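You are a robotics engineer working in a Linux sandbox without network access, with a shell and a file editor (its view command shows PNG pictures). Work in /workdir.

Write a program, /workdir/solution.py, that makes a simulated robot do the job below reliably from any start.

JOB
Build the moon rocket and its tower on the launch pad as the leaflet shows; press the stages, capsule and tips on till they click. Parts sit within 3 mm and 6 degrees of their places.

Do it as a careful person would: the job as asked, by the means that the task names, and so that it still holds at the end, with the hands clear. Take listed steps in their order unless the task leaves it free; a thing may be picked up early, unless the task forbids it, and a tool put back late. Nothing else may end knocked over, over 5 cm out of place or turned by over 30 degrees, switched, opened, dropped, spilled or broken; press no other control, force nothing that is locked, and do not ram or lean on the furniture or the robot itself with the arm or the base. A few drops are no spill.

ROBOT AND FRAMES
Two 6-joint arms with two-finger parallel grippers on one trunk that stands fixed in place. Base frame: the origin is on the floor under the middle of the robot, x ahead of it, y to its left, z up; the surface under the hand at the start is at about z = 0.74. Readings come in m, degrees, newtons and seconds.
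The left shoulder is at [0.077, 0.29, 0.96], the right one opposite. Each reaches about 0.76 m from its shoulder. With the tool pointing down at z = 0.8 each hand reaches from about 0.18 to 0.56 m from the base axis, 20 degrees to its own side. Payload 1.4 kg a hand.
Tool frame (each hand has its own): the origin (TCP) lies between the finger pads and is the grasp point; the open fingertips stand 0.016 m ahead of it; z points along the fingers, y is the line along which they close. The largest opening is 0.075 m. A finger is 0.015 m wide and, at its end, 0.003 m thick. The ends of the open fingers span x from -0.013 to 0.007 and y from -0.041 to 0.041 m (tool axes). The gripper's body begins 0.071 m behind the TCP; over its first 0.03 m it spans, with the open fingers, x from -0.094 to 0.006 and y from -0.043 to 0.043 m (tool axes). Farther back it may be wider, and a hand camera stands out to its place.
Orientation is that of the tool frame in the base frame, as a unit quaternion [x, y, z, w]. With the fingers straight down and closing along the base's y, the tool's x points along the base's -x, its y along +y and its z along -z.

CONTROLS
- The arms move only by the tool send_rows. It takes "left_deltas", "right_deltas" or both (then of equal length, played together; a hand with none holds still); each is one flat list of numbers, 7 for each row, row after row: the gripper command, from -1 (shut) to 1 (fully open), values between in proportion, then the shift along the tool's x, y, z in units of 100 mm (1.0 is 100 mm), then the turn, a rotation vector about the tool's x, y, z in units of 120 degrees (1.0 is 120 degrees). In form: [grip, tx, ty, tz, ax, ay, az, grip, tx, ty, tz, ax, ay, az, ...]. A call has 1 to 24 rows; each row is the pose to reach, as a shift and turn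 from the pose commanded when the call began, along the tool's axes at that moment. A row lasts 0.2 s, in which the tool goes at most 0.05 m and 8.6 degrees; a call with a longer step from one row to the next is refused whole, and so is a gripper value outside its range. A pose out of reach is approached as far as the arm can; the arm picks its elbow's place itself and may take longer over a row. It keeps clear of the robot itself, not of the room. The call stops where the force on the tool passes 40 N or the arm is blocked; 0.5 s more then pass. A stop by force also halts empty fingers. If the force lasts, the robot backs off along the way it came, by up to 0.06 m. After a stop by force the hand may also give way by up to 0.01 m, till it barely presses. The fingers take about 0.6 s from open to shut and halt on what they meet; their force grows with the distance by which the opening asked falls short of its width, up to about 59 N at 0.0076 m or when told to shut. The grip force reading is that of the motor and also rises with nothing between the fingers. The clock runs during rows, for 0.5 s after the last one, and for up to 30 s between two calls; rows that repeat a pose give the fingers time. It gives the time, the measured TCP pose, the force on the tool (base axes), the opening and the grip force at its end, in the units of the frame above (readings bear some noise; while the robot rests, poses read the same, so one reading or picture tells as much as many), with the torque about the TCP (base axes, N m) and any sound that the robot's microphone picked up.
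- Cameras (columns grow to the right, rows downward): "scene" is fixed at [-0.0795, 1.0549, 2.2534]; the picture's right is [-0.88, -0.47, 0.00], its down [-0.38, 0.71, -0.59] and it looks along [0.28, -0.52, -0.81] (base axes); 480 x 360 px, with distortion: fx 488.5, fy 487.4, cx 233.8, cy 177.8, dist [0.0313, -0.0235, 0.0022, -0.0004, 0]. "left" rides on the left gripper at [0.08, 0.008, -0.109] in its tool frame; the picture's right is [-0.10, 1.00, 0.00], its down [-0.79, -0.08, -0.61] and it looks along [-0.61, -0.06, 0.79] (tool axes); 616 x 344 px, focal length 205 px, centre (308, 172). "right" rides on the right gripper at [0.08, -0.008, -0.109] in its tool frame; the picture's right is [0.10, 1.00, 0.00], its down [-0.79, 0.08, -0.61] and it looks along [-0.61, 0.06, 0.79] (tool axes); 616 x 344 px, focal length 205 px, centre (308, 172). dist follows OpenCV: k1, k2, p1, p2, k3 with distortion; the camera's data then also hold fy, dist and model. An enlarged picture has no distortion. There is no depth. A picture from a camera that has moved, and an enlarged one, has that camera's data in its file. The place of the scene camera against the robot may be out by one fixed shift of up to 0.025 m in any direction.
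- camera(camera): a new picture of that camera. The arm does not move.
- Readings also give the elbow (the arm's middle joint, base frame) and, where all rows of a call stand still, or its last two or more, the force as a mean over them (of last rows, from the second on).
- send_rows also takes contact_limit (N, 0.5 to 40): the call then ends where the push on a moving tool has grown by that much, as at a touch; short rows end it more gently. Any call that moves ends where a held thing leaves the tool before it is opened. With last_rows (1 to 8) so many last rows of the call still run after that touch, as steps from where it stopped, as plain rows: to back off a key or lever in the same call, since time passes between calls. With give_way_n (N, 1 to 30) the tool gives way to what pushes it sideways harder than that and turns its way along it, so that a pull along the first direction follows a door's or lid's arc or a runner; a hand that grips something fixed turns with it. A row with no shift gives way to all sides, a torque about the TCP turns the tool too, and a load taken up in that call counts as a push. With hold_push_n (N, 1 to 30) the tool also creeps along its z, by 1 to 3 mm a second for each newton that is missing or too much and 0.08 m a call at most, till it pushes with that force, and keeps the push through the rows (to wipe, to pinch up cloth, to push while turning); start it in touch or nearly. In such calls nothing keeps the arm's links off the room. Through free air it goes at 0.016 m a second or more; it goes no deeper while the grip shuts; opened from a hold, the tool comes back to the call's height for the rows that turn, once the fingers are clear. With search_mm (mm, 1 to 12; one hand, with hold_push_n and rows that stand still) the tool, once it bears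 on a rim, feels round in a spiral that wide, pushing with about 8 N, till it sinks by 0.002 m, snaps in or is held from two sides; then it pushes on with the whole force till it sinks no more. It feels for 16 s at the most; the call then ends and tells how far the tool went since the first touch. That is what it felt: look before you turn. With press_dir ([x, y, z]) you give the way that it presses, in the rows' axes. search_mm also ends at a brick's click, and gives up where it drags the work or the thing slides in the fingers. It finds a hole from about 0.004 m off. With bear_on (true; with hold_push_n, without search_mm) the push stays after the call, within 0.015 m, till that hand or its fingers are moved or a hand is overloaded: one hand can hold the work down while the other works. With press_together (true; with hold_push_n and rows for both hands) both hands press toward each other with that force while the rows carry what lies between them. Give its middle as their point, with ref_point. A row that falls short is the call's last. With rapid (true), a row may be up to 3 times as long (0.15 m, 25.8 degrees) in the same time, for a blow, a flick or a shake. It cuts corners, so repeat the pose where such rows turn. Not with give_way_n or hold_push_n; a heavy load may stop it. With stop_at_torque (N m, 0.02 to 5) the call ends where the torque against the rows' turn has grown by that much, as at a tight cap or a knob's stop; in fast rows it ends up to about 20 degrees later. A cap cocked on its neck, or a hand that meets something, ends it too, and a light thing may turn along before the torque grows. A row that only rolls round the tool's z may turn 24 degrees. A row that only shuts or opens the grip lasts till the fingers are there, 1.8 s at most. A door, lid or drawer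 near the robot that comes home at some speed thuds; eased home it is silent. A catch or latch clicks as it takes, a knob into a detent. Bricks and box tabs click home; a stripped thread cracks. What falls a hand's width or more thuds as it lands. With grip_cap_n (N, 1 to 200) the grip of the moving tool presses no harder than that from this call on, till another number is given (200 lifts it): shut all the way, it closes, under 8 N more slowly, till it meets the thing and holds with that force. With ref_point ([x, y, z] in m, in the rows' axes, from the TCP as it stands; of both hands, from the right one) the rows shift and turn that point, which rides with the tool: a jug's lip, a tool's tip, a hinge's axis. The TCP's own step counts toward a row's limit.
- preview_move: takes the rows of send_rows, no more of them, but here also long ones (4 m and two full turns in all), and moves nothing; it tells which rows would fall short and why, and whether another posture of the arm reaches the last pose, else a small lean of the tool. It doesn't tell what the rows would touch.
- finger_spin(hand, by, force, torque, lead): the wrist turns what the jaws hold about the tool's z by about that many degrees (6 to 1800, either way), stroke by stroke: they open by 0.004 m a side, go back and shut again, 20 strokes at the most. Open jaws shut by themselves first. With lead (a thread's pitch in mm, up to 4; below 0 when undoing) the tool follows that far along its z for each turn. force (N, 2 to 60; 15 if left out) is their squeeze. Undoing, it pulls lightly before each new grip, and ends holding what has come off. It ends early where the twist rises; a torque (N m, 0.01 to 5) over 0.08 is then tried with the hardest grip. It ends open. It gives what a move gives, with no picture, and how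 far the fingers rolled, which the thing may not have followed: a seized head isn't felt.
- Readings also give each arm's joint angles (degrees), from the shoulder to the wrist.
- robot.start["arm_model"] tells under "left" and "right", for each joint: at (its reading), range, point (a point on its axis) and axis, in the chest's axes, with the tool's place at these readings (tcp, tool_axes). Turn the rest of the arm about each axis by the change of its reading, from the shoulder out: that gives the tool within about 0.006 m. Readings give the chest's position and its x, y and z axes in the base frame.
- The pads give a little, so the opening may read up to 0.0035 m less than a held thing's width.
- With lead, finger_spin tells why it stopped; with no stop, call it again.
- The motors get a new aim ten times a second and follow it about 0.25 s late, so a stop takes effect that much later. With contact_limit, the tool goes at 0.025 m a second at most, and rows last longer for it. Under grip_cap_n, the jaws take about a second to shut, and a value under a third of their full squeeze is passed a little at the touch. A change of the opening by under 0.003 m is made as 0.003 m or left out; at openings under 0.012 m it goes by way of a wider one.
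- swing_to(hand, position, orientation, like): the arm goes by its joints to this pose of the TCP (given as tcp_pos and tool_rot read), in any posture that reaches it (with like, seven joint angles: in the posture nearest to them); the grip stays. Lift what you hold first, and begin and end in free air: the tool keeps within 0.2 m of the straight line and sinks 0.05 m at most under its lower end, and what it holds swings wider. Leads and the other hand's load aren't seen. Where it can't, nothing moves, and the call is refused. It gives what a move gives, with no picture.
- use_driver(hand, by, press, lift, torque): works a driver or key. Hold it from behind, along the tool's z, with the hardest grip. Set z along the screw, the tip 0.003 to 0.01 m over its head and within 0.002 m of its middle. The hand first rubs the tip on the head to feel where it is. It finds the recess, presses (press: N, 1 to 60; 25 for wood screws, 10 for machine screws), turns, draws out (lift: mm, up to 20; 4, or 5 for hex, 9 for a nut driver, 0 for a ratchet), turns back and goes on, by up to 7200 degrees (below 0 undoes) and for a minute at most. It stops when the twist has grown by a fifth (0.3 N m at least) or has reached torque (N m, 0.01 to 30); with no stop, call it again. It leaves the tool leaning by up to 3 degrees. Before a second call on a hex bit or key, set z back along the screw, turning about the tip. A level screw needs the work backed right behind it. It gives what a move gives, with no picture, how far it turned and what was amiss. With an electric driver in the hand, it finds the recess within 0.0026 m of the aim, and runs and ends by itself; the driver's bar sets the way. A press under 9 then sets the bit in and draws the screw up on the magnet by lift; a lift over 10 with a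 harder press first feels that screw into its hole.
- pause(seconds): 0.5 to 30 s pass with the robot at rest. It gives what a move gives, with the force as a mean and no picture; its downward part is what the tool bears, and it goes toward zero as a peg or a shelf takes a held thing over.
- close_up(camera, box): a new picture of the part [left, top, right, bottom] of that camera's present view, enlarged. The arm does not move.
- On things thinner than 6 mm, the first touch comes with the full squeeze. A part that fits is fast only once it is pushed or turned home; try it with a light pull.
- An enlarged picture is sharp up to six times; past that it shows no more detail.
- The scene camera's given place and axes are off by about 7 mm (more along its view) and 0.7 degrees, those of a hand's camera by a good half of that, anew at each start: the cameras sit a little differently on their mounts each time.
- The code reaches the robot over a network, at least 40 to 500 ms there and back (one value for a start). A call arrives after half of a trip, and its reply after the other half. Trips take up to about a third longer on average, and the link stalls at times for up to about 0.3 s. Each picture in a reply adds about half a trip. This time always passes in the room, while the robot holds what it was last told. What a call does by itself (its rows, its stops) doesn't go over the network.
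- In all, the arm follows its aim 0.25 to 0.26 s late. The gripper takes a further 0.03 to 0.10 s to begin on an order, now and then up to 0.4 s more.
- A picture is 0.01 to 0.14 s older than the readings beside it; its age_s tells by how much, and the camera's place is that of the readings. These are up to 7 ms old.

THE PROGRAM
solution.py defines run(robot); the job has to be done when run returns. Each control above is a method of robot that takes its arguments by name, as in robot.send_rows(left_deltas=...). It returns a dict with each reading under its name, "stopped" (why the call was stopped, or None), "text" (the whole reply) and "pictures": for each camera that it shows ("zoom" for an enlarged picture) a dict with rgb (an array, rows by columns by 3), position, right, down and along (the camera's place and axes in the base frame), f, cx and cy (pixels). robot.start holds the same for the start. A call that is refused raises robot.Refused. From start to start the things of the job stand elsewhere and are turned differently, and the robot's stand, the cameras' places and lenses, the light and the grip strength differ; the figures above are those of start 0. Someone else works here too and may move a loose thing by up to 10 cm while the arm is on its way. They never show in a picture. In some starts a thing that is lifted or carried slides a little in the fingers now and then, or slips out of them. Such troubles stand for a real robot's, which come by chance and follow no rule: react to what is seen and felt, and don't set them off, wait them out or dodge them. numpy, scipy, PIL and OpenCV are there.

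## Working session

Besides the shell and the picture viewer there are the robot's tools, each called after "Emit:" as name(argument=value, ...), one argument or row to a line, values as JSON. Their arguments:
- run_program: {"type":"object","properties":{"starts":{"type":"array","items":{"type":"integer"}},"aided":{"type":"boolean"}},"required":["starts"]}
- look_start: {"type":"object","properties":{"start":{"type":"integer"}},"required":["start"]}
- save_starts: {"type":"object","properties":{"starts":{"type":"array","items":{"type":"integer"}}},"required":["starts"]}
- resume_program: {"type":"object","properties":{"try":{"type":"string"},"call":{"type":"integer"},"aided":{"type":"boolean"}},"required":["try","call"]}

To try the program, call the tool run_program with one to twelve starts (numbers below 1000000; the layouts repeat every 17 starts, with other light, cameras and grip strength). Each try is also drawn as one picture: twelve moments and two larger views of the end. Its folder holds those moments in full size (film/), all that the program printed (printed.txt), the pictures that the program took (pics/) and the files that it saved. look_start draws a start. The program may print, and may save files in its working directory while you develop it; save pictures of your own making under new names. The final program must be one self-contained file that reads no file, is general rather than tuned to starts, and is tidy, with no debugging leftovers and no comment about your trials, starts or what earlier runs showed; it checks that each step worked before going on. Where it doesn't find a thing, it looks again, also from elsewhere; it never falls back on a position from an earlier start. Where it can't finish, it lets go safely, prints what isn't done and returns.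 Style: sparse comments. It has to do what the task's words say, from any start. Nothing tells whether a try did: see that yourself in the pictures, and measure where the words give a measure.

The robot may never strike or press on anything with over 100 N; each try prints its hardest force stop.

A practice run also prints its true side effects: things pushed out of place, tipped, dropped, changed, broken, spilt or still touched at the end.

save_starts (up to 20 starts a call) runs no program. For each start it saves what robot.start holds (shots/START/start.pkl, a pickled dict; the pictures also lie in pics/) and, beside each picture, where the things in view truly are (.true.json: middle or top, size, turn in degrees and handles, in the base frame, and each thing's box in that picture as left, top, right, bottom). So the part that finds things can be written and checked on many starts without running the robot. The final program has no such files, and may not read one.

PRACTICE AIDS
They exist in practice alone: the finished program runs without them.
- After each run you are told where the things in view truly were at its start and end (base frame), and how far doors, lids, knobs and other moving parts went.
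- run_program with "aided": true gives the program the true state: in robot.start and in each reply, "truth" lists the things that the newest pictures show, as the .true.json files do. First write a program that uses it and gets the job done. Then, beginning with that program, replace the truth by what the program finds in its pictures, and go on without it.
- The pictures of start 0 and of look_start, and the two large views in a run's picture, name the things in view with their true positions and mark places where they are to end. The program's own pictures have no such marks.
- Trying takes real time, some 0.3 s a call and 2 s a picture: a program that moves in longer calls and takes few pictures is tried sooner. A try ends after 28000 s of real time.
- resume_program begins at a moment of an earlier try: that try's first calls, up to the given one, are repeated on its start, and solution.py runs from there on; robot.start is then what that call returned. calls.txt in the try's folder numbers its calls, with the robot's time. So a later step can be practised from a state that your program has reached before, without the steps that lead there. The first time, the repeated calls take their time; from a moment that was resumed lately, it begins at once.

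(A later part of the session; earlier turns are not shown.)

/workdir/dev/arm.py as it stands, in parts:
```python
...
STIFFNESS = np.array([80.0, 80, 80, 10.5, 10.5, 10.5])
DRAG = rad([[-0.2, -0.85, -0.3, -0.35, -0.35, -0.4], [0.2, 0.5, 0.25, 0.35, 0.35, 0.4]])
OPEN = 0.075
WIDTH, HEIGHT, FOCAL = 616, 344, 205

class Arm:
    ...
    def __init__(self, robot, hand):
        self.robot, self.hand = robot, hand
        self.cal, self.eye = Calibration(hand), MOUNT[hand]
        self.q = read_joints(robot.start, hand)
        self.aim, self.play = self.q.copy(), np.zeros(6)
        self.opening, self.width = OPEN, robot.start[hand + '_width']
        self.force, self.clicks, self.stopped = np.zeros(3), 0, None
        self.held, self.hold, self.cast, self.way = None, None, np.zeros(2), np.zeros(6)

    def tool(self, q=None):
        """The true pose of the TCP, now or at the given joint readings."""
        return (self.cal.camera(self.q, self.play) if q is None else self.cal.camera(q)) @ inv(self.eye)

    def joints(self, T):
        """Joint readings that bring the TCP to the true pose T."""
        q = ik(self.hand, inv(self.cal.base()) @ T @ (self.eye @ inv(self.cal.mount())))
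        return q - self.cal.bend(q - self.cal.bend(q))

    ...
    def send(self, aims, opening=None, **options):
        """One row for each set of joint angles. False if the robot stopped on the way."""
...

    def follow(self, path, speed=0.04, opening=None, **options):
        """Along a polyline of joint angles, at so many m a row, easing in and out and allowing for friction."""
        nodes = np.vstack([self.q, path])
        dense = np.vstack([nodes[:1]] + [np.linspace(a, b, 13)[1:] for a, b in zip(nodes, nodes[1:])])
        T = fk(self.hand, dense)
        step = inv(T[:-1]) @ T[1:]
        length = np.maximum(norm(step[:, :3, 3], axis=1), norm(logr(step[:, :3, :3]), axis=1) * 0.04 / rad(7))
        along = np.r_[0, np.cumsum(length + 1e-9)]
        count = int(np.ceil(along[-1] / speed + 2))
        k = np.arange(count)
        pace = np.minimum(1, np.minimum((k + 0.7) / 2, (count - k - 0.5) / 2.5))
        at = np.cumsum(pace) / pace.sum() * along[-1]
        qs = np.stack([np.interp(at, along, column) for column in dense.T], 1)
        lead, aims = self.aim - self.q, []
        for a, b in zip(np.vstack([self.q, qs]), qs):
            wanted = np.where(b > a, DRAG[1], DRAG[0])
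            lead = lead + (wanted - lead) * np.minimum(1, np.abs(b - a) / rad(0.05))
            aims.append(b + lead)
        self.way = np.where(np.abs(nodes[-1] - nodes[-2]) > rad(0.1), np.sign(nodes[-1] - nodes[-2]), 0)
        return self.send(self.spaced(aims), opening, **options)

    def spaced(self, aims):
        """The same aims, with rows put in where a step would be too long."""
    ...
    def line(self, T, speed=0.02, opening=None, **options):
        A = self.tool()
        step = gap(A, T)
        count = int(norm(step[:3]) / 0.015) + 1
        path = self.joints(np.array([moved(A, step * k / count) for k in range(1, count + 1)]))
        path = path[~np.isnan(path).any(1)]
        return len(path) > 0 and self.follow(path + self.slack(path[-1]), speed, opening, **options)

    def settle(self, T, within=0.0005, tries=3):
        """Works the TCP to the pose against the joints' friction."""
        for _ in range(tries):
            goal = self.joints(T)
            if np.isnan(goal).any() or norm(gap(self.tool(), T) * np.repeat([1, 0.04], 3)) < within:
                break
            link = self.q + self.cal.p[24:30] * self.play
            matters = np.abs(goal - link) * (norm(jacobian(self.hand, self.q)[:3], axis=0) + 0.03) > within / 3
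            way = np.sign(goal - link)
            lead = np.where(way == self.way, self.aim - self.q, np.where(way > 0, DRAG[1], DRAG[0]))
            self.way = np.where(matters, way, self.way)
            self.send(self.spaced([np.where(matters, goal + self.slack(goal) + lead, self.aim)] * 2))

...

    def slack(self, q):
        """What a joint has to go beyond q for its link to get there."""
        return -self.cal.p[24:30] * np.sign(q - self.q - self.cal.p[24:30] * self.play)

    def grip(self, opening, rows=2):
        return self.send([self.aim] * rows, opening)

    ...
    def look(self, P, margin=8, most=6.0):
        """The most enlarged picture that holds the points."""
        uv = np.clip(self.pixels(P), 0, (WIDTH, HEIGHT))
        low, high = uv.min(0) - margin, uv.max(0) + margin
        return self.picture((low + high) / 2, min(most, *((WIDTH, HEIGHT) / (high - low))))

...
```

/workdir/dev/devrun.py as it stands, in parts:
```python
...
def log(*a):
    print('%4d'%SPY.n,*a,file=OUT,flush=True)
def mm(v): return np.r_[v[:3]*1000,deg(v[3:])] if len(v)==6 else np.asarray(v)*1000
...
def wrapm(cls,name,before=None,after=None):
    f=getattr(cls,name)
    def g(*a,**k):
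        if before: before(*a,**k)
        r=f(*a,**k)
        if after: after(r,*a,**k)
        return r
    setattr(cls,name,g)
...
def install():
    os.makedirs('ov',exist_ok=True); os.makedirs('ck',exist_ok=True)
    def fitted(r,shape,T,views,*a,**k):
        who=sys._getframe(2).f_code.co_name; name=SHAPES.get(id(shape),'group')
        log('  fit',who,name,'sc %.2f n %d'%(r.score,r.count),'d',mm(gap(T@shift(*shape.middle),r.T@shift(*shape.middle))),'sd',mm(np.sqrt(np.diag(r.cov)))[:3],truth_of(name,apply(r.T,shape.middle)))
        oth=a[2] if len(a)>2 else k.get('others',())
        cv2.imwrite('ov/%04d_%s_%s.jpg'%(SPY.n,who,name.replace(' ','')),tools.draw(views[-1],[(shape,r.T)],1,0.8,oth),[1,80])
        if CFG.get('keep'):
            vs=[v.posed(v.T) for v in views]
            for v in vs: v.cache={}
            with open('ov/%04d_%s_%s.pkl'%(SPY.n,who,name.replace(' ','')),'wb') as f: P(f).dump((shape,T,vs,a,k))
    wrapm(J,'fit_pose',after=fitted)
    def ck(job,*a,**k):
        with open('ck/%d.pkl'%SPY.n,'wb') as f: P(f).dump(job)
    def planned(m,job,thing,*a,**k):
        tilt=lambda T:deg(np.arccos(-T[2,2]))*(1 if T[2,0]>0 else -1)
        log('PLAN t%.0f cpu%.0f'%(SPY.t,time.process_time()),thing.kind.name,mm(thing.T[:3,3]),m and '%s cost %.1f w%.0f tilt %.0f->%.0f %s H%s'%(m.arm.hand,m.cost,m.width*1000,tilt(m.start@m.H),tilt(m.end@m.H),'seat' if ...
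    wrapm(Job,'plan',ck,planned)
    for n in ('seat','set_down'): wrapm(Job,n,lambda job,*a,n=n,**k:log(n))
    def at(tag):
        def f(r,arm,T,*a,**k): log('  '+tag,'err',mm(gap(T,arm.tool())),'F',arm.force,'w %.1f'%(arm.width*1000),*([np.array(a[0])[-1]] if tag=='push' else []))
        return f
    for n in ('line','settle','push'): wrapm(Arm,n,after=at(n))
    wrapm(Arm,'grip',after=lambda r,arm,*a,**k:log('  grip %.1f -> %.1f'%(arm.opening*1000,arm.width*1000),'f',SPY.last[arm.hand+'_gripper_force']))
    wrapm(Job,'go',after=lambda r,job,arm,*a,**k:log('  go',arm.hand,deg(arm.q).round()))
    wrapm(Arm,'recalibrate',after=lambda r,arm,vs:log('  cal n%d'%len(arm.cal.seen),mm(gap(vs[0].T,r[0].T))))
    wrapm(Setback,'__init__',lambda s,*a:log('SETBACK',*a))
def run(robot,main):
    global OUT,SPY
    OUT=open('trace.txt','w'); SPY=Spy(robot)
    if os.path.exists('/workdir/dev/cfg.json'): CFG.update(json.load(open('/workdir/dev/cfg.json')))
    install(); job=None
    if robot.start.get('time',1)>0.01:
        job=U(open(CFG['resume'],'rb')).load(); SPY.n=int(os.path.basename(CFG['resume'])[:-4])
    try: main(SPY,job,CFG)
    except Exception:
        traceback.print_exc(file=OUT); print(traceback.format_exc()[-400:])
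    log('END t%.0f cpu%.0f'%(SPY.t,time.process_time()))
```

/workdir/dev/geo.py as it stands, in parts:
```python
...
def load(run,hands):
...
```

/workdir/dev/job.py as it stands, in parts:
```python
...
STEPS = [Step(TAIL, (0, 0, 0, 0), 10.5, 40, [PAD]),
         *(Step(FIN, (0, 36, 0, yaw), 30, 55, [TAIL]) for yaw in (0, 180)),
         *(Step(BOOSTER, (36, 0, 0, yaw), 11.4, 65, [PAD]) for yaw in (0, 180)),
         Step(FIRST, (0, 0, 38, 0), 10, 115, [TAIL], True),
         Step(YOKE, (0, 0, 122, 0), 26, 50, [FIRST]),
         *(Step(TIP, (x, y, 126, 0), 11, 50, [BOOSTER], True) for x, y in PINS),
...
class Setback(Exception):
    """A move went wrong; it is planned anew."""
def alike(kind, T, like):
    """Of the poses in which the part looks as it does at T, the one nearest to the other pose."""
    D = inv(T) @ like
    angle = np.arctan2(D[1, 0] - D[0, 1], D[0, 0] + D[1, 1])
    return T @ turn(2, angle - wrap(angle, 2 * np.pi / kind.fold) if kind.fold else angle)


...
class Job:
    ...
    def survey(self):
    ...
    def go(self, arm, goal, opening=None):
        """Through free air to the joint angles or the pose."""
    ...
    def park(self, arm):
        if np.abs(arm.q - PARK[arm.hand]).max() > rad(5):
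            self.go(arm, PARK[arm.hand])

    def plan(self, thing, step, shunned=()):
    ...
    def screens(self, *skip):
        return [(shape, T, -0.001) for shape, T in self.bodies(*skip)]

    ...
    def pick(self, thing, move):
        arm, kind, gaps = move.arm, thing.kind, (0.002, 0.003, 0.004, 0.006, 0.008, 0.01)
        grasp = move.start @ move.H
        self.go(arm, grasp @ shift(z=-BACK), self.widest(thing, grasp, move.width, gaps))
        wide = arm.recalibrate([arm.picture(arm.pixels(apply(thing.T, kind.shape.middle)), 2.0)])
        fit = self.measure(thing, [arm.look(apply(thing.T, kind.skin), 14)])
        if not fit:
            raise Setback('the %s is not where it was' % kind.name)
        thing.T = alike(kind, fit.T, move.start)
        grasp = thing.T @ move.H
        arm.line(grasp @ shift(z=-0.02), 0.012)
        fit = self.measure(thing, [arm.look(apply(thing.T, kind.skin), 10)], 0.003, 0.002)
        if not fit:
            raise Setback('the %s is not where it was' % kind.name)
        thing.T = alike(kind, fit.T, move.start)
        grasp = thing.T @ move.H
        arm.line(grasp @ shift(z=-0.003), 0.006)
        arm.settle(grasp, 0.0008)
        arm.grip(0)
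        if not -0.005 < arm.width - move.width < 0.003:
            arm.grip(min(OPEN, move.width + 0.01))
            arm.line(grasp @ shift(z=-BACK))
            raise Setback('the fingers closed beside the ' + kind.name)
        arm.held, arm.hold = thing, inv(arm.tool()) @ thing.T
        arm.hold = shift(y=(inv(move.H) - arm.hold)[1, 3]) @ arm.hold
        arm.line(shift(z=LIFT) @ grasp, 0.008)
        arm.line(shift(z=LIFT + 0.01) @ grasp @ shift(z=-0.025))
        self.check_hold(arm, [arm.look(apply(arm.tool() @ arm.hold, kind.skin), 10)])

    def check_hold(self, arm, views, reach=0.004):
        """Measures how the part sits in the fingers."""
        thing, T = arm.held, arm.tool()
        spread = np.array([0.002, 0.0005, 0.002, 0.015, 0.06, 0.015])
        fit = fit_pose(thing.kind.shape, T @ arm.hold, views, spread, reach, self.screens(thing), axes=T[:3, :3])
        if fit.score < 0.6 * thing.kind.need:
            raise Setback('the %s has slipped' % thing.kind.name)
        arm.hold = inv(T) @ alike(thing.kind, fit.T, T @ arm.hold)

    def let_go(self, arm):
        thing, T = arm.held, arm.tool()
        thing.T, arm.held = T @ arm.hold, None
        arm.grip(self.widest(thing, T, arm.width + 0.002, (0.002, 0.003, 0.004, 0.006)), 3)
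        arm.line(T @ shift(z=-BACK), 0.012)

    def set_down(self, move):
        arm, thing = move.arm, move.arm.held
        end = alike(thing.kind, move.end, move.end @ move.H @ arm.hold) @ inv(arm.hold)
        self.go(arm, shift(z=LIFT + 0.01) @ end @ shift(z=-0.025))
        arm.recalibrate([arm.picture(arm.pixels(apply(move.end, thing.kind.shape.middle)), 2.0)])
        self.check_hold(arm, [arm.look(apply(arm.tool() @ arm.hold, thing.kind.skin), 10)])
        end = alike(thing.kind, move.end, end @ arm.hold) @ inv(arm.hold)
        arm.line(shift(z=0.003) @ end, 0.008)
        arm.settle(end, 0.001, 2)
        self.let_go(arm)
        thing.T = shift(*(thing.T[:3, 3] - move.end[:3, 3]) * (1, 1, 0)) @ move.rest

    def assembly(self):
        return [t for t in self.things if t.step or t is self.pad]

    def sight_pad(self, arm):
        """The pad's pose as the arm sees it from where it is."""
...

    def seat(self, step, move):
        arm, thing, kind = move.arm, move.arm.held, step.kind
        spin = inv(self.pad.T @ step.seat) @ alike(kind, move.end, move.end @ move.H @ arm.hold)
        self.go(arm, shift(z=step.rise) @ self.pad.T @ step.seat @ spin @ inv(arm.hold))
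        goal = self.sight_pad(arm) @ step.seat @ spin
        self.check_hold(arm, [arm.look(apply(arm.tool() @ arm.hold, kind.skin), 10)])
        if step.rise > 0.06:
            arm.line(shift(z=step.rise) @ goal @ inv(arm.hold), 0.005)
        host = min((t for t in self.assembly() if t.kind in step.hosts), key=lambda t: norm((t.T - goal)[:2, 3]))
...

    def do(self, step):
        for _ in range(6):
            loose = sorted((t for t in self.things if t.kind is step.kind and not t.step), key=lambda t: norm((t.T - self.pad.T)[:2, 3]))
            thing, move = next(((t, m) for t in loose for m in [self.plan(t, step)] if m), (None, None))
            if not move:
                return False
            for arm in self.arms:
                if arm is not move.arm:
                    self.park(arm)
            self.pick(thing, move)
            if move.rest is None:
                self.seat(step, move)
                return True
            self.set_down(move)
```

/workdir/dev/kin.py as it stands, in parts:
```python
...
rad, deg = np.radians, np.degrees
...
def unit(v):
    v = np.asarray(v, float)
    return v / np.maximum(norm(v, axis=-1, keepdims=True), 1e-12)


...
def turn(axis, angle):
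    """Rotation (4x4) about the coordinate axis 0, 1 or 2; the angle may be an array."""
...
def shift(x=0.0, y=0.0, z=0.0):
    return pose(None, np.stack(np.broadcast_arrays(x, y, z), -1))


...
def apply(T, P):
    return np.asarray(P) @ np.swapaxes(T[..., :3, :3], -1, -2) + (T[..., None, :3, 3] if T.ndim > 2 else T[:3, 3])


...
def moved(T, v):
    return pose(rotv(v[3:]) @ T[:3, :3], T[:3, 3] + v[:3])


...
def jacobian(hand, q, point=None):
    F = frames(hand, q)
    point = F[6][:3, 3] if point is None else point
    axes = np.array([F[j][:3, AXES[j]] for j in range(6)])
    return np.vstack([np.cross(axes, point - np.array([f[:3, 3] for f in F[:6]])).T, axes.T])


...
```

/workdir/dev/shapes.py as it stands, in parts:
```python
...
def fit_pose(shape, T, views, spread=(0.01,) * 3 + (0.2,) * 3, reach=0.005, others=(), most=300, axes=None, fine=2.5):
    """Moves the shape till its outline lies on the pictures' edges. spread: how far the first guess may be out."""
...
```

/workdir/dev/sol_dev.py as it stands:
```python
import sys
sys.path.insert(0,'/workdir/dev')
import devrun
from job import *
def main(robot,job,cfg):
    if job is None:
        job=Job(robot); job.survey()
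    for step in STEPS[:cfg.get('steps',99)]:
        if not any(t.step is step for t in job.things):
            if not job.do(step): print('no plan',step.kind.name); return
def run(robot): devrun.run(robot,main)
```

```bash
cd /workdir/dev; python3 - <<'E'
import re
s=open('arm.py').read()
a=s.index('    def settle(self'); b=s.index('    def slack(self')
s=s[:a]+'''    def settle(self, T, within=0.0012, tries=3):
        for _ in range(tries):
            if norm(gap(self.tool(), T) * np.repeat([1, 0.04], 3)) > within:
                self.line(T, 0.006)

    def push(self, T, forces, **options):
        """Aims so far beyond the pose that what is held presses there with each of the forces in turn."""
        q = self.joints(T)
        J = jacobian(self.hand, q, (T @ self.hold)[:3, 3] if self.held else None)
        down = np.linalg.solve(J, -np.eye(6)[2])
        lead = DRAG.mean(0) + np.clip(down / 0.5, -1, 1) * np.diff(DRAG, axis=0) / 2
        return self.send(self.spaced(q + np.array(forces) @ J[:3] / STIFFNESS + lead + self.bias), **options)

'''+s[b:]
s=s.replace('''self.held, self.hold, self.cast, self.way = None, None, np.zeros(2), np.zeros(6)''','''self.held, self.hold, self.cast, self.bias = None, None, np.zeros(2), np.zeros(6)''')
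s=s.replace('''        lead, aims = self.aim - self.q, []
        for a, b in zip(np.vstack([self.q, qs]), qs):
            wanted = np.where(b > a, DRAG[1], DRAG[0])
            lead = lead + (wanted - lead) * np.minimum(1, np.abs(b - a) / rad(0.05))
            aims.append(b + lead)
        self.way = np.where(np.abs(nodes[-1] - nodes[-2]) > rad(0.1), np.sign(nodes[-1] - nodes[-2]), 0)
        return self.send(self.spaced(aims), opening, **options)
''','''        self.bias = self.bias * np.exp(-np.abs(qs[-1] - self.q).max() / rad(25))
        lead, aims = self.aim - self.q, []
        for a, b in zip(np.vstack([self.q, qs]), qs):
            wanted = np.where(b > a, DRAG[1], DRAG[0]) + self.bias
            lead = lead + (wanted - lead) * np.minimum(1, np.abs(b - a) / rad(0.05))
            aims.append(b + lead)
        done = self.send(self.spaced(aims), opening, **options)
        if done and free:
            self.bias = np.clip(self.bias + 0.4 * (qs[-1] - self.q), -rad(1), rad(1))
        if LOG is not None: LOG.append((self.hand, nodes[0], qs[-1], self.aim, self.q, free, len(aims)))
        return done
''')
s=s.replace("def follow(self, path, speed=0.04, opening=None, **options):","def follow(self, path, speed=0.04, opening=None, free=True, **options):")
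s=s.replace("        return self.send([self.aim] * rows, opening)","        return self.send([self.aim] * rows, opening, grip_cap_n=SQUEEZE)")
s=s.replace("OPEN = 0.075\n","OPEN, SQUEEZE = 0.075, 32\nLOG = []\n")
open('arm.py','w').write(s)
E
cat > ../solution.py <<'E'
import sys,os,pickle
sys.path.insert(0,'/workdir/dev')
import devrun, arm as A
from devrun import log,mm
from job import *
def fins(job):
    step=STEPS[1]; kind=FIN; rng=np.random.default_rng(1)
    thing=[t for t in job.things if t.kind is FIN][0]
    while 1:
        move=job.plan(thing,step)
        for o in job.arms:
            if o is not move.arm: job.park(o)
        job.pick(thing,move)
        if move.rest is None: break
        job.set_down(move)
    arm=move.arm
    job.go(arm, shift(z=step.rise) @ job.pad.T @ step.seat @ inv(arm.hold))
    goal=job.sight_pad(arm)@step.seat
    job.check_hold(arm, [arm.look(apply(arm.tool() @ arm.hold, kind.skin), 10)])
    host=[t for t in job.things if t.kind is TAIL][0]; aim=goal
    def at(x,y,z): return aim@shift(x*MM,y*MM,z*MM)@inv(arm.hold)
    def rel(): return mm(gap(np.eye(4),inv(aim)@arm.tool()@arm.hold))
    arm.line(at(0,3,35),0.008)
    for i in range(40):
        focus = np.vstack([apply(arm.tool() @ arm.hold, kind.skin), apply(goal, kind.skin[kind.skin[:, 2] < 0.02]),apply(host.T,TAIL.skin)])
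        views=[arm.look(focus,14)]; job.check_hold(arm,views,0.002)
        held = [(kind.shape, arm.tool() @ arm.hold, -0.001)]
        host.T=fit_pose(host.kind.shape, host.T, views, (0.001, 0.001, 0.0004, 0.006, 0.006, 0.03), 0.003, job.screens(thing, host) + held).T
        aim=alike(TAIL,host.T,job.pad.T)@step.seat
        off=(0,0,1.5,-1.5)[i%4]
        arm.line(at(off,0,34),0.004); r0=rel()
        arm.line(at(off,0,24),0.003,free=False); r1=rel(); out=[]
        for s in (0,1.5,2.5,3.5,4.5):
            if rel()[2]>26:
                arm.push(at(off,0,27),[-2.5*EZ+aim[:3,0]*s*k for k in (0,1,1,0,-1,-1,0,0)]); out.append(rel()[[0,2]])
        log('TRIAL off',off,'hover',r0[:3],'down',r1[:3],'sway',*out,'OK' if rel()[2]<=26 else 'FAIL')
        arm.line(at(rel()[0],rel()[1],37),0.005,free=False)
def main(robot,job,cfg):
    job=Job(robot); job.survey(); job.do(STEPS[0])
    try: fins(job)
    finally: pickle.dump(A.LOG,open('log.pkl','wb'))
def run(robot): devrun.run(robot,main)
E
cat cfg.json
```

```text
{}
```

Emit:
run_program(
  starts=[4,11],
  aided=true,
)

```text
start 4: the program ran to its end; ended at 595 s after 345 calls; force stops 0; side effects: rk fin1 is still touched; picture: runs/020_start4/film.png
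truly, at the start (base frame, m): launch pad middle [0.412, 0.013, 0.764], turned -12.0 degrees; tail unit middle [0.594, 0.13, 0.772], turned 108.0 degrees; tail fin middle [0.376, 0.251, 0.775], turned -90.0 degrees; short booster pair middle [0.321, 0.2, 0.816], turned 174.0 degrees; tail fin middle [0.376, 0.326, 0.775], turned -90.0 degrees; short booster pair middle [0.596, 0.272, 0.816], turned 177.0 degrees; booster yoke middle [0.315, -0.165, 0.755], turned 128.0 degrees; launch tower middle [0.569, -0.183, 0.833], turned -90.0 degrees; first stage middle [0.472, 0.342, 0.77], turned 157.0 degrees; red booster tip middle [0.455, -0.224, 0.759], turned -50.0 degrees; red booster tip middle [0.421, -0.406, 0.759], turned -43.0 degrees; red booster tip middle [0.621, -0.295, 0.759], turned 38.0 degrees; red booster tip middle [0.356, -0.399, 0.759], turned 172.0 degrees; second stage middle [0.586, 0.01, 0.768], turned -66.0 degrees; crew capsule middle [0.293, -0.407, 0.761], turned 125.0 degrees; nose spike middle [0.322, -0.355, 0.755], turned 169.0 degrees
truly, at the end (base frame, m): launch pad middle [0.411, 0.013, 0.764], turned -12.0 degrees; tail unit middle [0.411, 0.013, 0.79], turned -11.0 degrees; tail fin middle [0.376, 0.251, 0.775], turned -90.0 degrees; short booster pair middle [0.321, 0.199, 0.816], turned 174.0 degrees; tail fin middle [0.418, 0.047, 0.828], turned -12.0 degrees; short booster pair middle [0.596, 0.272, 0.816], turned 177.0 degrees; booster yoke middle [0.315, -0.166, 0.755], turned 128.0 degrees; launch tower middle [0.569, -0.183, 0.833], turned -90.0 degrees; first stage middle [0.472, 0.342, 0.77], turned 157.0 degrees; red booster tip middle [0.455, -0.224, 0.759], turned -50.0 degrees; red booster tip middle [0.421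, -0.406, 0.759], turned -43.0 degrees; red booster tip middle [0.621, -0.296, 0.759], turned 39.0 degrees; red booster tip middle [0.356, -0.399, 0.759], turned 172.0 degrees; second stage middle [0.586, 0.009, 0.768], turned -66.0 degrees; crew capsule middle [0.293, -0.408, 0.761], turned 124.0 degrees; nose spike middle [0.322, -0.356, 0.755], turned 169.0 degrees

start 11: the program ran to its end; ended at 456 s after 294 calls; force stops 0; side effects: rk fin0 is still touched; picture: runs/020_start11/film.png
truly, at the start (base frame, m): launch pad middle [0.488, 0.153, 0.764], turned -91.0 degrees; tail unit middle [0.336, 0.255, 0.772], turned -133.0 degrees; tail fin middle [0.372, 0.36, 0.775], turned -90.0 degrees; short booster pair middle [0.557, 0.307, 0.816], turned 23.0 degrees; tail fin middle [0.372, 0.435, 0.775], turned -90.0 degrees; short booster pair middle [0.416, 0.512, 0.808], turned 89.0 degrees; booster yoke middle [0.318, 0.04, 0.755], turned -149.0 degrees; launch tower middle [0.562, -0.075, 0.833], turned -90.0 degrees; first stage middle [0.505, 0.484, 0.77], turned -77.0 degrees; red booster tip middle [0.331, -0.087, 0.759], turned -137.0 degrees; red booster tip middle [0.356, -0.147, 0.759], turned 80.0 degrees; red booster tip middle [0.455, -0.282, 0.759], turned -12.0 degrees; red booster tip middle [0.573, -0.142, 0.759], turned 110.0 degrees; second stage middle [0.522, -0.212, 0.768], turned 139.0 degrees; crew capsule middle [0.439, -0.134, 0.765], turned 169.0 degrees; nose spike middle [0.512, -0.094, 0.755], turned 16.0 degrees
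truly, at the end (base frame, m): launch pad middle [0.488, 0.153, 0.764], turned -91.0 degrees; tail unit middle [0.488, 0.153, 0.79], turned -90.0 degrees; tail fin middle [0.522, 0.154, 0.823], turned -89.0 degrees; short booster pair middle [0.557, 0.307, 0.816], turned 23.0 degrees; tail fin middle [0.372, 0.435, 0.775], turned -90.0 degrees; short booster pair middle [0.416, 0.512, 0.808], turned 89.0 degrees; booster yoke middle [0.318, 0.04, 0.755], turned -149.0 degrees; launch tower middle [0.562, -0.075, 0.833], turned -90.0 degrees; first stage middle [0.505, 0.484, 0.77], turned -77.0 degrees; red booster tip middle [0.331, -0.087, 0.759], turned -137.0 degrees; red booster tip middle [0.356, -0.147, 0.759], turned 80.0 degrees; red booster tip middle [0.455, -0.282, 0.759], turned -12.0 degrees; red booster tip middle [0.573, -0.142, 0.759], turned 110.0 degrees; second stage middle [0.522, -0.212, 0.768], turned 139.0 degrees; crew capsule middle [0.439, -0.134, 0.765], turned 169.0 degrees; nose spike middle [0.512, -0.094, 0.755], turned 16.0 degrees
```

```bash
cd /workdir; for s in 4 11; do grep -h -E 'TRIAL|SETBACK|Error' runs/020_start$s/trace.txt | cut -c6-190; echo; done
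```

```text
TRIAL off 0 hover [-1.1  0.2 32.9] down [ 1.  -0.1 25.6] sway OK
TRIAL off 0 hover [ 0.7 -0.1 33.1] down [ 0.7 -0.7 26.6] sway [-1.6 20.5] OK
TRIAL off 1.5 hover [ 1.1  0.7 34.5] down [ 3.4 -1.1 29.7] sway [ 3.5 29.6] [ 3.5 29.5] [ 6.4 29.3] [-13.   13.9] OK
TRIAL off -1.5 hover [-2.7  1.5 32.9] down [-0.1 -0.4 25.3] sway OK
TRIAL off 0 hover [ 1.3 -0.4 34. ] down [ 3.  -1.  30.1] sway [ 2.8 29.6] [-1.7 23.8] OK
TRIAL off 0 hover [-0.7 -0.4 34. ] down [ 1.1 -0.2 26.4] sway [-1.4 21.9] OK
TRIAL off 1.5 hover [ 1.3  0.6 35.9] down [ 3.7 -1.2 30.2] sway [ 3.6 29.7] [ 3.5 29.5] [ 7.9 29.5] [-7.7 15.6] OK
TRIAL off -1.5 hover [-3.1  0.4 33.7] down [ 0.1 -0.9 26.3] sway [-2.1 20.4] OK
TRIAL off 0 hover [ 2.1 -0.1 33.2] down [ 2.5 -1.2 29.6] sway [ 2.4 29.5] [-0.8 22.5] OK
TRIAL off 0 hover [-0.4  0.6 34.3] down [ 2.5 -1.2 30.4] sway [ 2.1 30. ] [ 2.2 29.8] [ 6.1 29.7] [-11.4  16.4] OK
TRIAL off 1.5 hover [-0.8  2.2 32.8] down [ 4.7 -0.8 29.9] sway [ 4.7 29.9] [ 3.1 29.4] [-1.6 19.6] OK
TRIAL off -1.5 hover [-0.5 -0.  32.9] down [-0.2  0.2 26.1] sway [-1.2 22.6] OK
TRIAL off 0 hover [ 1.3 -0.6 37.4] down [ 3.  -1.2 30.3] sway [ 2.8 30.1] [ 2.7 29.8] [ 6.1 29.8] [-10.2  15.7] OK
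TRIAL off 0 hover [-2.7  0.7 34.1] down [-0.4 -0.5 24.5] sway OK
TRIAL off 1.5 hover [ 0.6 -0.9 34.4] down [ 1.3 -0.8 25.2] sway OK
TRIAL off -1.5 hover [ 0.4  0.1 33.6] down [ 0.5 -1.2 25.7] sway OK
TRIAL off 0 hover [ 0.5 -0.4 34.2] down [ 2.9 -0.9 30.6] sway [ 2.4 30.3] [ 2.1 29.7] [ 7.2 30. ] [17.7 28.9] [-11.7  14.1] OK
TRIAL off 0 hover [-2.1  1.  34.5] down [ 0.8 -0.3 25.2] sway OK
TRIAL off 1.5 hover [ 1.7 -0.5 33.4] down [ 4.  -1.4 30.4] sway [ 3.8 30. ] [ 4.4 29.9] [ 2.9 29.7] [ 9.6 20.6] OK
TRIAL off -1.5 hover [-0.1  0.8 34. ] down [-0.3 -0.1 26. ] sway OK
TRIAL off 0 hover [-0.3  0.2 34.6] down [ 1.9 -0.8 30.8] sway [ 1.7 30.4] [ 1.4 30. ] [ 6.3 30.2] [-11.4  15.6] OK
TRIAL off 0 hover [-1.5  0.3 34. ] down [ 0.3 -0.3 26.8] sway [-2.7 20.5] OK
TRIAL off 1.5 hover [ 1.6 -0.4 35.3] down [ 3.4 -1.3 30.6] sway [ 3.3 30.4] [ 3.2 30.1] [-1.4 20.3] OK
TRIAL off -1.5 hover [-2.6  1.6 32.8] down [ 0.8  0.1 26.3] sway [-1.2 21.3] OK
TRIAL off 0 hover [-0.8  0.4 34. ] down [ 2.5 -0.9 30.7] sway [ 2.2 30.2] [ 2.1 29.7] [-1.3 20.9] OK
TRIAL off 0 hover [-1.  -0.  34.6] down [ 2.  -0.9 30.4] sway [ 2. 30.] [ 2.1 29.7] [ 7.1 29.9] [-8.6 16.1] OK
TRIAL off 1.5 hover [ 1.7  1.3 33.6] down [ 4.8 -0.7 30.1] sway [ 4.7 29.7] [ 4.6 29.3] [-1.3 21.9] OK
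TRIAL off -1.5 hover [ 0.8  0.1 34. ] down [-0.8 -1.3 26.2] sway [-1.7 22.9] OK
TRIAL off 0 hover [ 1.  -0.5 34.8] down [ 2.7 -0.8 30. ] sway [ 2.4 29.8] [ 2.5 29.8] [ 4.9 29.1] [-12.1  16.6] OK
TRIAL off 0 hover [-1.5  1.  33.5] down [ 0.2  0.2 25.6] sway OK
TRIAL off 1.5 hover [ 2.   0.4 33.4] down [ 4.3 -1.4 30.2] sway [ 4.  29.7] [ 3.9 29.4] [ 2.7 29.2] [-9.8 15.6] OK
TRIAL off -1.5 hover [-3.   0.2 34.2] down [ 0.6 -0.1 27.3] sway [-1.9 23.3] OK
TRIAL off 0 hover [ 0.4  0.8 34.4] down [ 3.1 -1.2 30. ] sway [ 2.8 29.8] [ 3.7 29.4] [-2.1 25.9] OK
TRIAL off 0 hover [-1.3  0.8 32.5] down [-0.6  0.4 23.1] sway OK
TRIAL off 1.5 hover [ 3.5 -1.5 34.7] down [ 4.3 -0.6 30.2] sway [ 4.1 29.8] [ 7.4 29.3] [ 5.9 29.3] [-12.3  15.5] OK
TRIAL off -1.5 hover [-3.3  1.  33.5] down [-0.7 -0.4 26.4] sway [-2.4 21.3] OK
TRIAL off 0 hover [ 1.  -0.4 35. ] down [ 3.3 -1.1 29.8] sway [ 2.9 29.2] [ 2.9 29.2] [ 6.3 29. ] [-10.2  17.2] OK
TRIAL off 0 hover [-1.2  0.9 34. ] down [ 1.1 -0.5 24.6] sway OK
TRIAL off 1.5 hover [ 3.5 -0.3 35.5] down [ 3.2 -1.  29.6] sway [ 3.  29.1] [ 5.  28.7] [ 6.9 28.8] [-13.3  15.3] OK
TRIAL off -1.5 hover [-3.3  0.7 33.5] down [-0.2 -1.1 25.6] sway OK

TRIAL off 0 hover [ 0.1  1.4 35.9] down [ 0.8 -0.9 24.1] sway OK
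TRIAL off 0 hover [ 0.5 -1.8 33.5] down [ 0.2  1.6 25.4] sway OK
TRIAL off 1.5 hover [ 1.7 -1.1 34.4] down [ 1.8  1.1 26.5] sway [ 0.6 18.8] OK
TRIAL off -1.5 hover [ 0.5  2.3 36.8] down [-0.6  1.4 26.1] sway [-0.8 21.3] OK
TRIAL off 0 hover [-0.8  1.3 35.5] down [-0.2  1.8 26.4] sway [-1.1 19.9] OK
TRIAL off 0 hover [ 1.1 -1.9 33.8] down [ 0.4  1.5 25.6] sway OK
TRIAL off 1.5 hover [ 0.3  1.3 33.6] down [ 1.1  1.4 26.8] sway [-0.2 19.4] OK
TRIAL off -1.5 hover [ 0.7 -2.1 30.5] down [ 0.1  0.3 24.6] sway OK
TRIAL off 0 hover [-0.2 -0.3 33.8] down [ 0.4  0.6 26.7] sway [-0.1 22.6] OK
TRIAL off 0 hover [-0.4 -2.  32.8] down [ 0.6  1.4 27. ] sway [ 0.1 21.2] OK
TRIAL off 1.5 hover [ 1.2  2.5 38. ] down [ 1.2 -0.8 23.2] sway OK
TRIAL off -1.5 hover [ 0.2 -1.1 30.5] down [ 0.2  0.1 24.1] sway OK
TRIAL off 0 hover [ 0.6  0.1 35.1] down [ 0.2  2.1 27.3] sway [ 0.1 21.5] OK
TRIAL off 0 hover [ 0.1  2.  31.9] down [ 0.1 -1.5 21.2] sway OK
TRIAL off 1.5 hover [ 2.1  1.7 35.4] down [ 1.6 -0.1 25.5] sway OK
TRIAL off -1.5 hover [ 0.1 -2.2 32.1] down [-0.1  0.2 24. ] sway OK
TRIAL off 0 hover [ 0.1  0.5 33.1] down [ 0.   1.  28.1] sway [-1.  20.9] OK
TRIAL off 0 hover [ 0.8 -1.9 35.6] down [ 0.1  0.7 22.4] sway OK
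TRIAL off 1.5 hover [ 0.   0.9 33.6] down [ 1.6  1.4 27.4] sway [ 0.1 19.9] OK
TRIAL off -1.5 hover [-0.6  0.5 34.8] down [-1.8  2.4 32. ] sway [-1.6 31.8] [-1.6 31.6] [-0.9 31.3] [-1.  31.3] [-3.4 31. ] FAIL
TRIAL off 0 hover [-2.   2.5 33.3] down [-0.9  2.7 31.8] sway [-1.2 31.2] [-1.1 31.1] [-0.8 31.2] [-1.3 31.3] [-0.6 21.4] OK
TRIAL off 0 hover [ 0.8  0.1 32.4] down [-0.  -0.8 21.8] sway OK
TRIAL off 1.5 hover [ 0.7 -0.2 34. ] down [ 2.3  0.5 28.4] sway [ 0.9 21.1] OK
TRIAL off -1.5 hover [-0.2 -1.4 36.1] down [-0.7  0.8 26.7] sway [-0.7 23. ] OK
TRIAL off 0 hover [ 0.2  1.7 31. ] down [-0.   0.4 25.6] sway OK
TRIAL off 0 hover [ 0.6 -4.  31.8] down [ 0.3  1.9 28.9] sway [ 0.2 22.6] OK
TRIAL off 1.5 hover [ 0.7 -0.3 33.1] down [ 1.9  1.2 27.5] sway [ 0.8 22.7] OK
TRIAL off -1.5 hover [-0.3 -2.3 31.5] down [-0.2  0.3 28.3] sway [-0.3 23.5] OK
TRIAL off 0 hover [ 0.2  0.6 36. ] down [ 0.2  1.4 28. ] sway [-0.4 22.2] OK
TRIAL off 0 hover [ 1.3  2.6 37.6] down [ 0.   0.7 23.1] sway OK
TRIAL off 1.5 hover [-0.1  1.1 34.4] down [ 1.   0.9 25.8] sway OK
TRIAL off -1.5 hover [-0.8  0.6 32. ] down [-1.2  0.2 24. ] sway OK
TRIAL off 0 hover [ 0.1 -1.3 34.3] down [ 0.4  0.7 26. ] sway OK
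TRIAL off 0 hover [ 0.6 -0.3 32.2] down [ 1.   1.3 27.8] sway [-0.2 21.9] OK
TRIAL off 1.5 hover [ 1.5 -2.  34.3] down [ 1.4  2.  27.1] sway [ 1.  21.4] OK
TRIAL off -1.5 hover [-1.4  1.6 32.3] down [-0.6  0.9 25.4] sway OK
TRIAL off 0 hover [-0.2 -0.9 34.6] down [ 0.4  1.2 27.4] sway [-0.3 22.1] OK
TRIAL off 0 hover [ 0.3  0.9 34.9] down [ 0.1  0.9 26.5] sway [-0.3 23.7] OK
TRIAL off 1.5 hover [ 0.3  0.8 31.7] down [ 1.1  1.1 26.8] sway [ 0.5 22.6] OK
TRIAL off -1.5 hover [-0.4 -0.8 36.3] down [-0.6  1.9 27.4] sway [-0.9 21.2] OK
```

```bash
cd /workdir/dev; cat > t15.py <<'E'
from kin import *
import pickle,glob,sys
np.set_printoptions(precision=2,suppress=True,linewidth=200)
for f in sorted(glob.glob('../runs/%s_*/log.pkl'%sys.argv[1])):
    L=pickle.load(open(f,'rb')); print(f)
    q0,g,aim,q=(deg(np.array([l[k] for l in L])) for k in (1,2,3,4)); free=np.array([l[5] for l in L])
    print(' posture',q[-1])
    for j in range(6):
        d=q[:,j]-q0[:,j]; out=[]
        for m in (d<-5,(d<-0.4)&(d>-5),(d>0.4)&(d<5),d>5):
            out.append('%3d %5.2f sd %.2f'%(m.sum(),(aim-q)[m,j].mean(),(aim-q)[m,j].std()) if m.sum()>1 else ' '*17)
        print('  J%d'%(j+1),' | '.join(out))
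E
python3 t15.py 020
```

```text
../runs/020_start11/log.pkl
 posture [-17.47  52.22  60.57  54.57  -3.   -16.9 ]
  J1   9 -0.26 sd 0.10 |  12 -0.19 sd 0.10 |   9  0.31 sd 0.10 |   8  0.32 sd 0.09
  J2   9 -0.46 sd 0.51 |  32 -1.01 sd 0.25 |  25  0.74 sd 0.24 |   9  0.68 sd 0.19
  J3   6 -0.60 sd 0.30 |  59 -0.75 sd 0.43 |  58  0.01 sd 0.37 |   8  0.32 sd 0.25
  J4  11 -0.35 sd 0.26 |  71 -0.06 sd 0.34 |  53  0.71 sd 0.42 |   8  0.39 sd 0.23
  J5   9 -0.40 sd 0.13 |   9 -0.27 sd 0.17 |  12  0.26 sd 0.19 |   5  0.49 sd 0.11
  J6   6 -0.43 sd 0.10 |  16 -0.35 sd 0.22 |  12  0.33 sd 0.15 |  10  0.38 sd 0.14
../runs/020_start4/log.pkl
 posture [ -27.73   35.7    88.6    52.89    4.01 -104.69]
  J1   9 -0.18 sd 0.23 |  28 -0.27 sd 0.07 |  18  0.30 sd 0.07 |   7  0.39 sd 0.10
  J2   7 -0.81 sd 0.46 |  48 -1.06 sd 0.19 |  53  0.75 sd 0.24 |   6  0.66 sd 0.13
  J3   7 -0.28 sd 0.55 |  51 -0.55 sd 0.33 |  59  0.55 sd 0.30 |   6  0.65 sd 0.18
  J4  10 -0.55 sd 0.30 |  78 -0.58 sd 0.33 |  47  0.29 sd 0.32 |   6  0.21 sd 0.10
  J5   9 -0.38 sd 0.33 |   5 -0.07 sd 0.17 |  31  0.50 sd 0.19 |   7  0.60 sd 0.12
  J6   9 -0.31 sd 0.31 |  31 -0.34 sd 0.16 |  37  0.32 sd 0.17 |   9  0.35 sd 0.10
```

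```bash
cd /workdir/dev; python3 - <<'E'
s=open('arm.py').read()
s=s.replace("DRAG = rad([[-0.2, -0.85, -0.3, -0.35, -0.35, -0.4], [0.2, 0.5, 0.25, 0.35, 0.35, 0.4]])","DRAG = rad([[-0.27, -1.0, -0.56, -0.42, -0.38, -0.35], [0.29, 0.72, 0.42, 0.42, 0.4, 0.35]])")
open('arm.py','w').write(s)
s=open('job.py').read()
a=s.index('    def seat(self'); b=s.index('    def do(self')
s=s[:a]+'''    def sight_host(self, arm, step, goal):
        """The part's seat, from a close look at what it goes on."""
        thing, kind = arm.held, step.kind
        host = min((t for t in self.assembly() if t.kind in step.hosts), key=lambda t: norm((t.T - goal)[:2, 3]))
        nominal = self.pad.T @ (host.step.seat if host.step else np.eye(4))
        around = apply(shift(z=step.entry) @ goal, kind.skin[kind.skin[:, 2] < 0.02] * (1.6, 1.6, 0))
        views = [arm.look(np.vstack([apply(arm.tool() @ arm.hold, kind.skin), around, around - 0.02 * EZ]), 14)]
        self.check_hold(arm, views)
        held = [(kind.shape, arm.tool() @ arm.hold, -0.001)]
        spread = (0.0012, 0.0012, 0.0004, 0.005, 0.005, 0.03 if host.step else 0.005)
        fit = fit_pose(host.kind.shape, host.T, views, spread, 0.003, self.screens(thing, host) + held)
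        return alike(host.kind, fit.T, nominal) @ inv(nominal) @ goal

    def lower(self, arm, aim, step):
        """Feeds the part down, wiggling it where it sticks. True once it is in."""
        def height():
            return (arm.tool() @ arm.hold - aim)[2, 3]
        end = aim @ inv(arm.hold)
        while height() > min(0.6 * step.entry, 0.006):
            before = height()
            arm.line(shift(z=max(before - 0.008, -0.002)) @ end, 0.003, free=False)
            if height() > before - 0.003:
                ahead = unit(np.r_[(aim - arm.tool() @ arm.hold)[:2, 3], 0])
                sways = [ahead, ahead, np.cross(EZ, ahead), -ahead, -ahead, np.cross(ahead, EZ), ahead, 0, 0]
                arm.push(shift(z=height() - 0.003) @ end, [2.2 * sway - 2.5 * EZ for sway in sways])
                if height() > before - 0.003:
                    return False
        return True

    def seat(self, step, move):
        arm, thing, kind = move.arm, move.arm.held, step.kind
        spin = inv(self.pad.T @ step.seat) @ alike(kind, move.end, move.end @ move.H @ arm.hold)
        berth = shift(y=0.003 * (kind is FIN))
        self.go(arm, shift(z=step.rise) @ self.pad.T @ step.seat @ spin @ berth @ inv(arm.hold))
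        goal = self.sight_pad(arm) @ step.seat @ spin
        self.check_hold(arm, [arm.look(apply(arm.tool() @ arm.hold, kind.skin), 10)])
        arm.settle(shift(z=step.rise) @ goal @ berth @ inv(arm.hold), 0.002, 2)
        arm.line(shift(z=step.entry + 0.009) @ goal @ berth @ inv(arm.hold), 0.008)
        allowance = np.zeros(3)
        for attempt in range(10):
            aim = self.sight_host(arm, step, goal)
            scatter = 0.0007 * np.sqrt(max(0, attempt - 1)) * np.array([np.cos(2.4 * attempt), np.sin(2.4 * attempt), 0])
            arm.line(shift(*allowance + scatter + (step.entry + 0.003) * EZ) @ aim @ inv(arm.hold), 0.004)
            if self.lower(arm, shift(*allowance + scatter) @ aim, step):
                break
            allowance = (allowance + 0.6 * (aim[:3, 3] + scatter - (arm.tool() @ arm.hold)[:3, 3]) * (1, 1, 0)).clip(-0.004, 0.004)
            arm.line(shift(z=step.entry + 0.009 - (arm.tool() @ arm.hold - aim)[2, 3]) @ arm.tool(), 0.005, free=False)
        else:
            raise Setback('the %s does not go on' % kind.name)
        end, clicks = shift(*(arm.tool() @ arm.hold - aim)[:2, 3] / 2) @ aim @ inv(arm.hold), arm.clicks
        arm.line(shift(z=-0.001) @ end, 0.003, free=False)
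        for force in (4,) + (8, 12, 16, 20, 24, 28, 32) * step.clicks:
            arm.push(end, [-EZ * f for f in (force - 2.5, force - 1, force, force)])
            if arm.clicks > clicks:
                break
        arm.push(arm.tool(), [-EZ * f for f in np.linspace(force, -2, int(force / 4) + 3)[1:]])
        self.let_go(arm)
        thing.step = step
        fit = fit_pose(kind.shape, aim, [arm.look(apply(aim, kind.skin), 14)], (0.002,) * 3 + (0.03,) * 3, 0.004, self.screens(thing))
        thing.T = moved(aim, gap(aim, fit.T) * (1, 1, 0, 0, 0, 1))

'''+s[b:]
a=s.index('    def check_hold(self'); b=s.index('    def let_go(self')
s=s[:a]+'''    def check_hold(self, arm, views, fresh=False):
        """Measures how the part sits in the fingers; a change within the picture's doubt is left out."""
        thing, T = arm.held, arm.tool()
        spread = np.array([0.0015, 0.0005, 0.0015, 0.015, 0.06, 0.015])
        fit = fit_pose(thing.kind.shape, T @ arm.hold, views, spread, 0.004, self.screens(thing), axes=T[:3, :3])
        if fit.score < 0.8 * thing.kind.need:
            raise Setback('the %s has slipped' % thing.kind.name)
        found, middle = alike(thing.kind, fit.T, T @ arm.hold), shift(*thing.kind.shape.middle)
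        change = gap(T @ arm.hold @ middle, found @ middle)
        if fresh or change @ np.linalg.solve(fit.cov, change) > 9:
            arm.hold = inv(T) @ found

'''+s[b:]
s=s.replace('''        self.check_hold(arm, [arm.look(apply(arm.tool() @ arm.hold, kind.skin), 10)])

    def check_hold''','''        self.check_hold(arm, [arm.look(apply(arm.tool() @ arm.hold, kind.skin), 10)], True)

    def check_hold''')
s=s.replace("        arm.line(grasp @ shift(z=-0.003), 0.006)\n        arm.settle(grasp, 0.0008)\n","        arm.line(grasp @ shift(z=-0.008), 0.006)\n        arm.line(grasp, 0.004)\n        arm.settle(grasp, 0.0018, 2)\n")
s=s.replace("        arm.line(shift(z=0.003) @ end, 0.008)\n        arm.settle(end, 0.001, 2)\n","        arm.line(shift(z=0.007) @ end, 0.008)\n        arm.line(shift(z=-0.002) @ end, 0.003, free=False)\n")
open('job.py','w').write(s)
s=open('devrun.py').read()
s=s.replace("    wrapm(Setback,'__init__'","    wrapm(Job,'lower',after=lambda r,job,arm,aim,step:log('LOWER',step.kind.name,r,mm(gap(aim,arm.tool()@arm.hold))))\n    wrapm(Setback,'__init__'")
s=s.replace("    log('END t","    pickle.dump(A.LOG,open('log.pkl','wb'))\n    log('END t")
open('devrun.py','w').write(s)
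E
cp sol_dev.py ../solution.py
```

```text
(no output)
```

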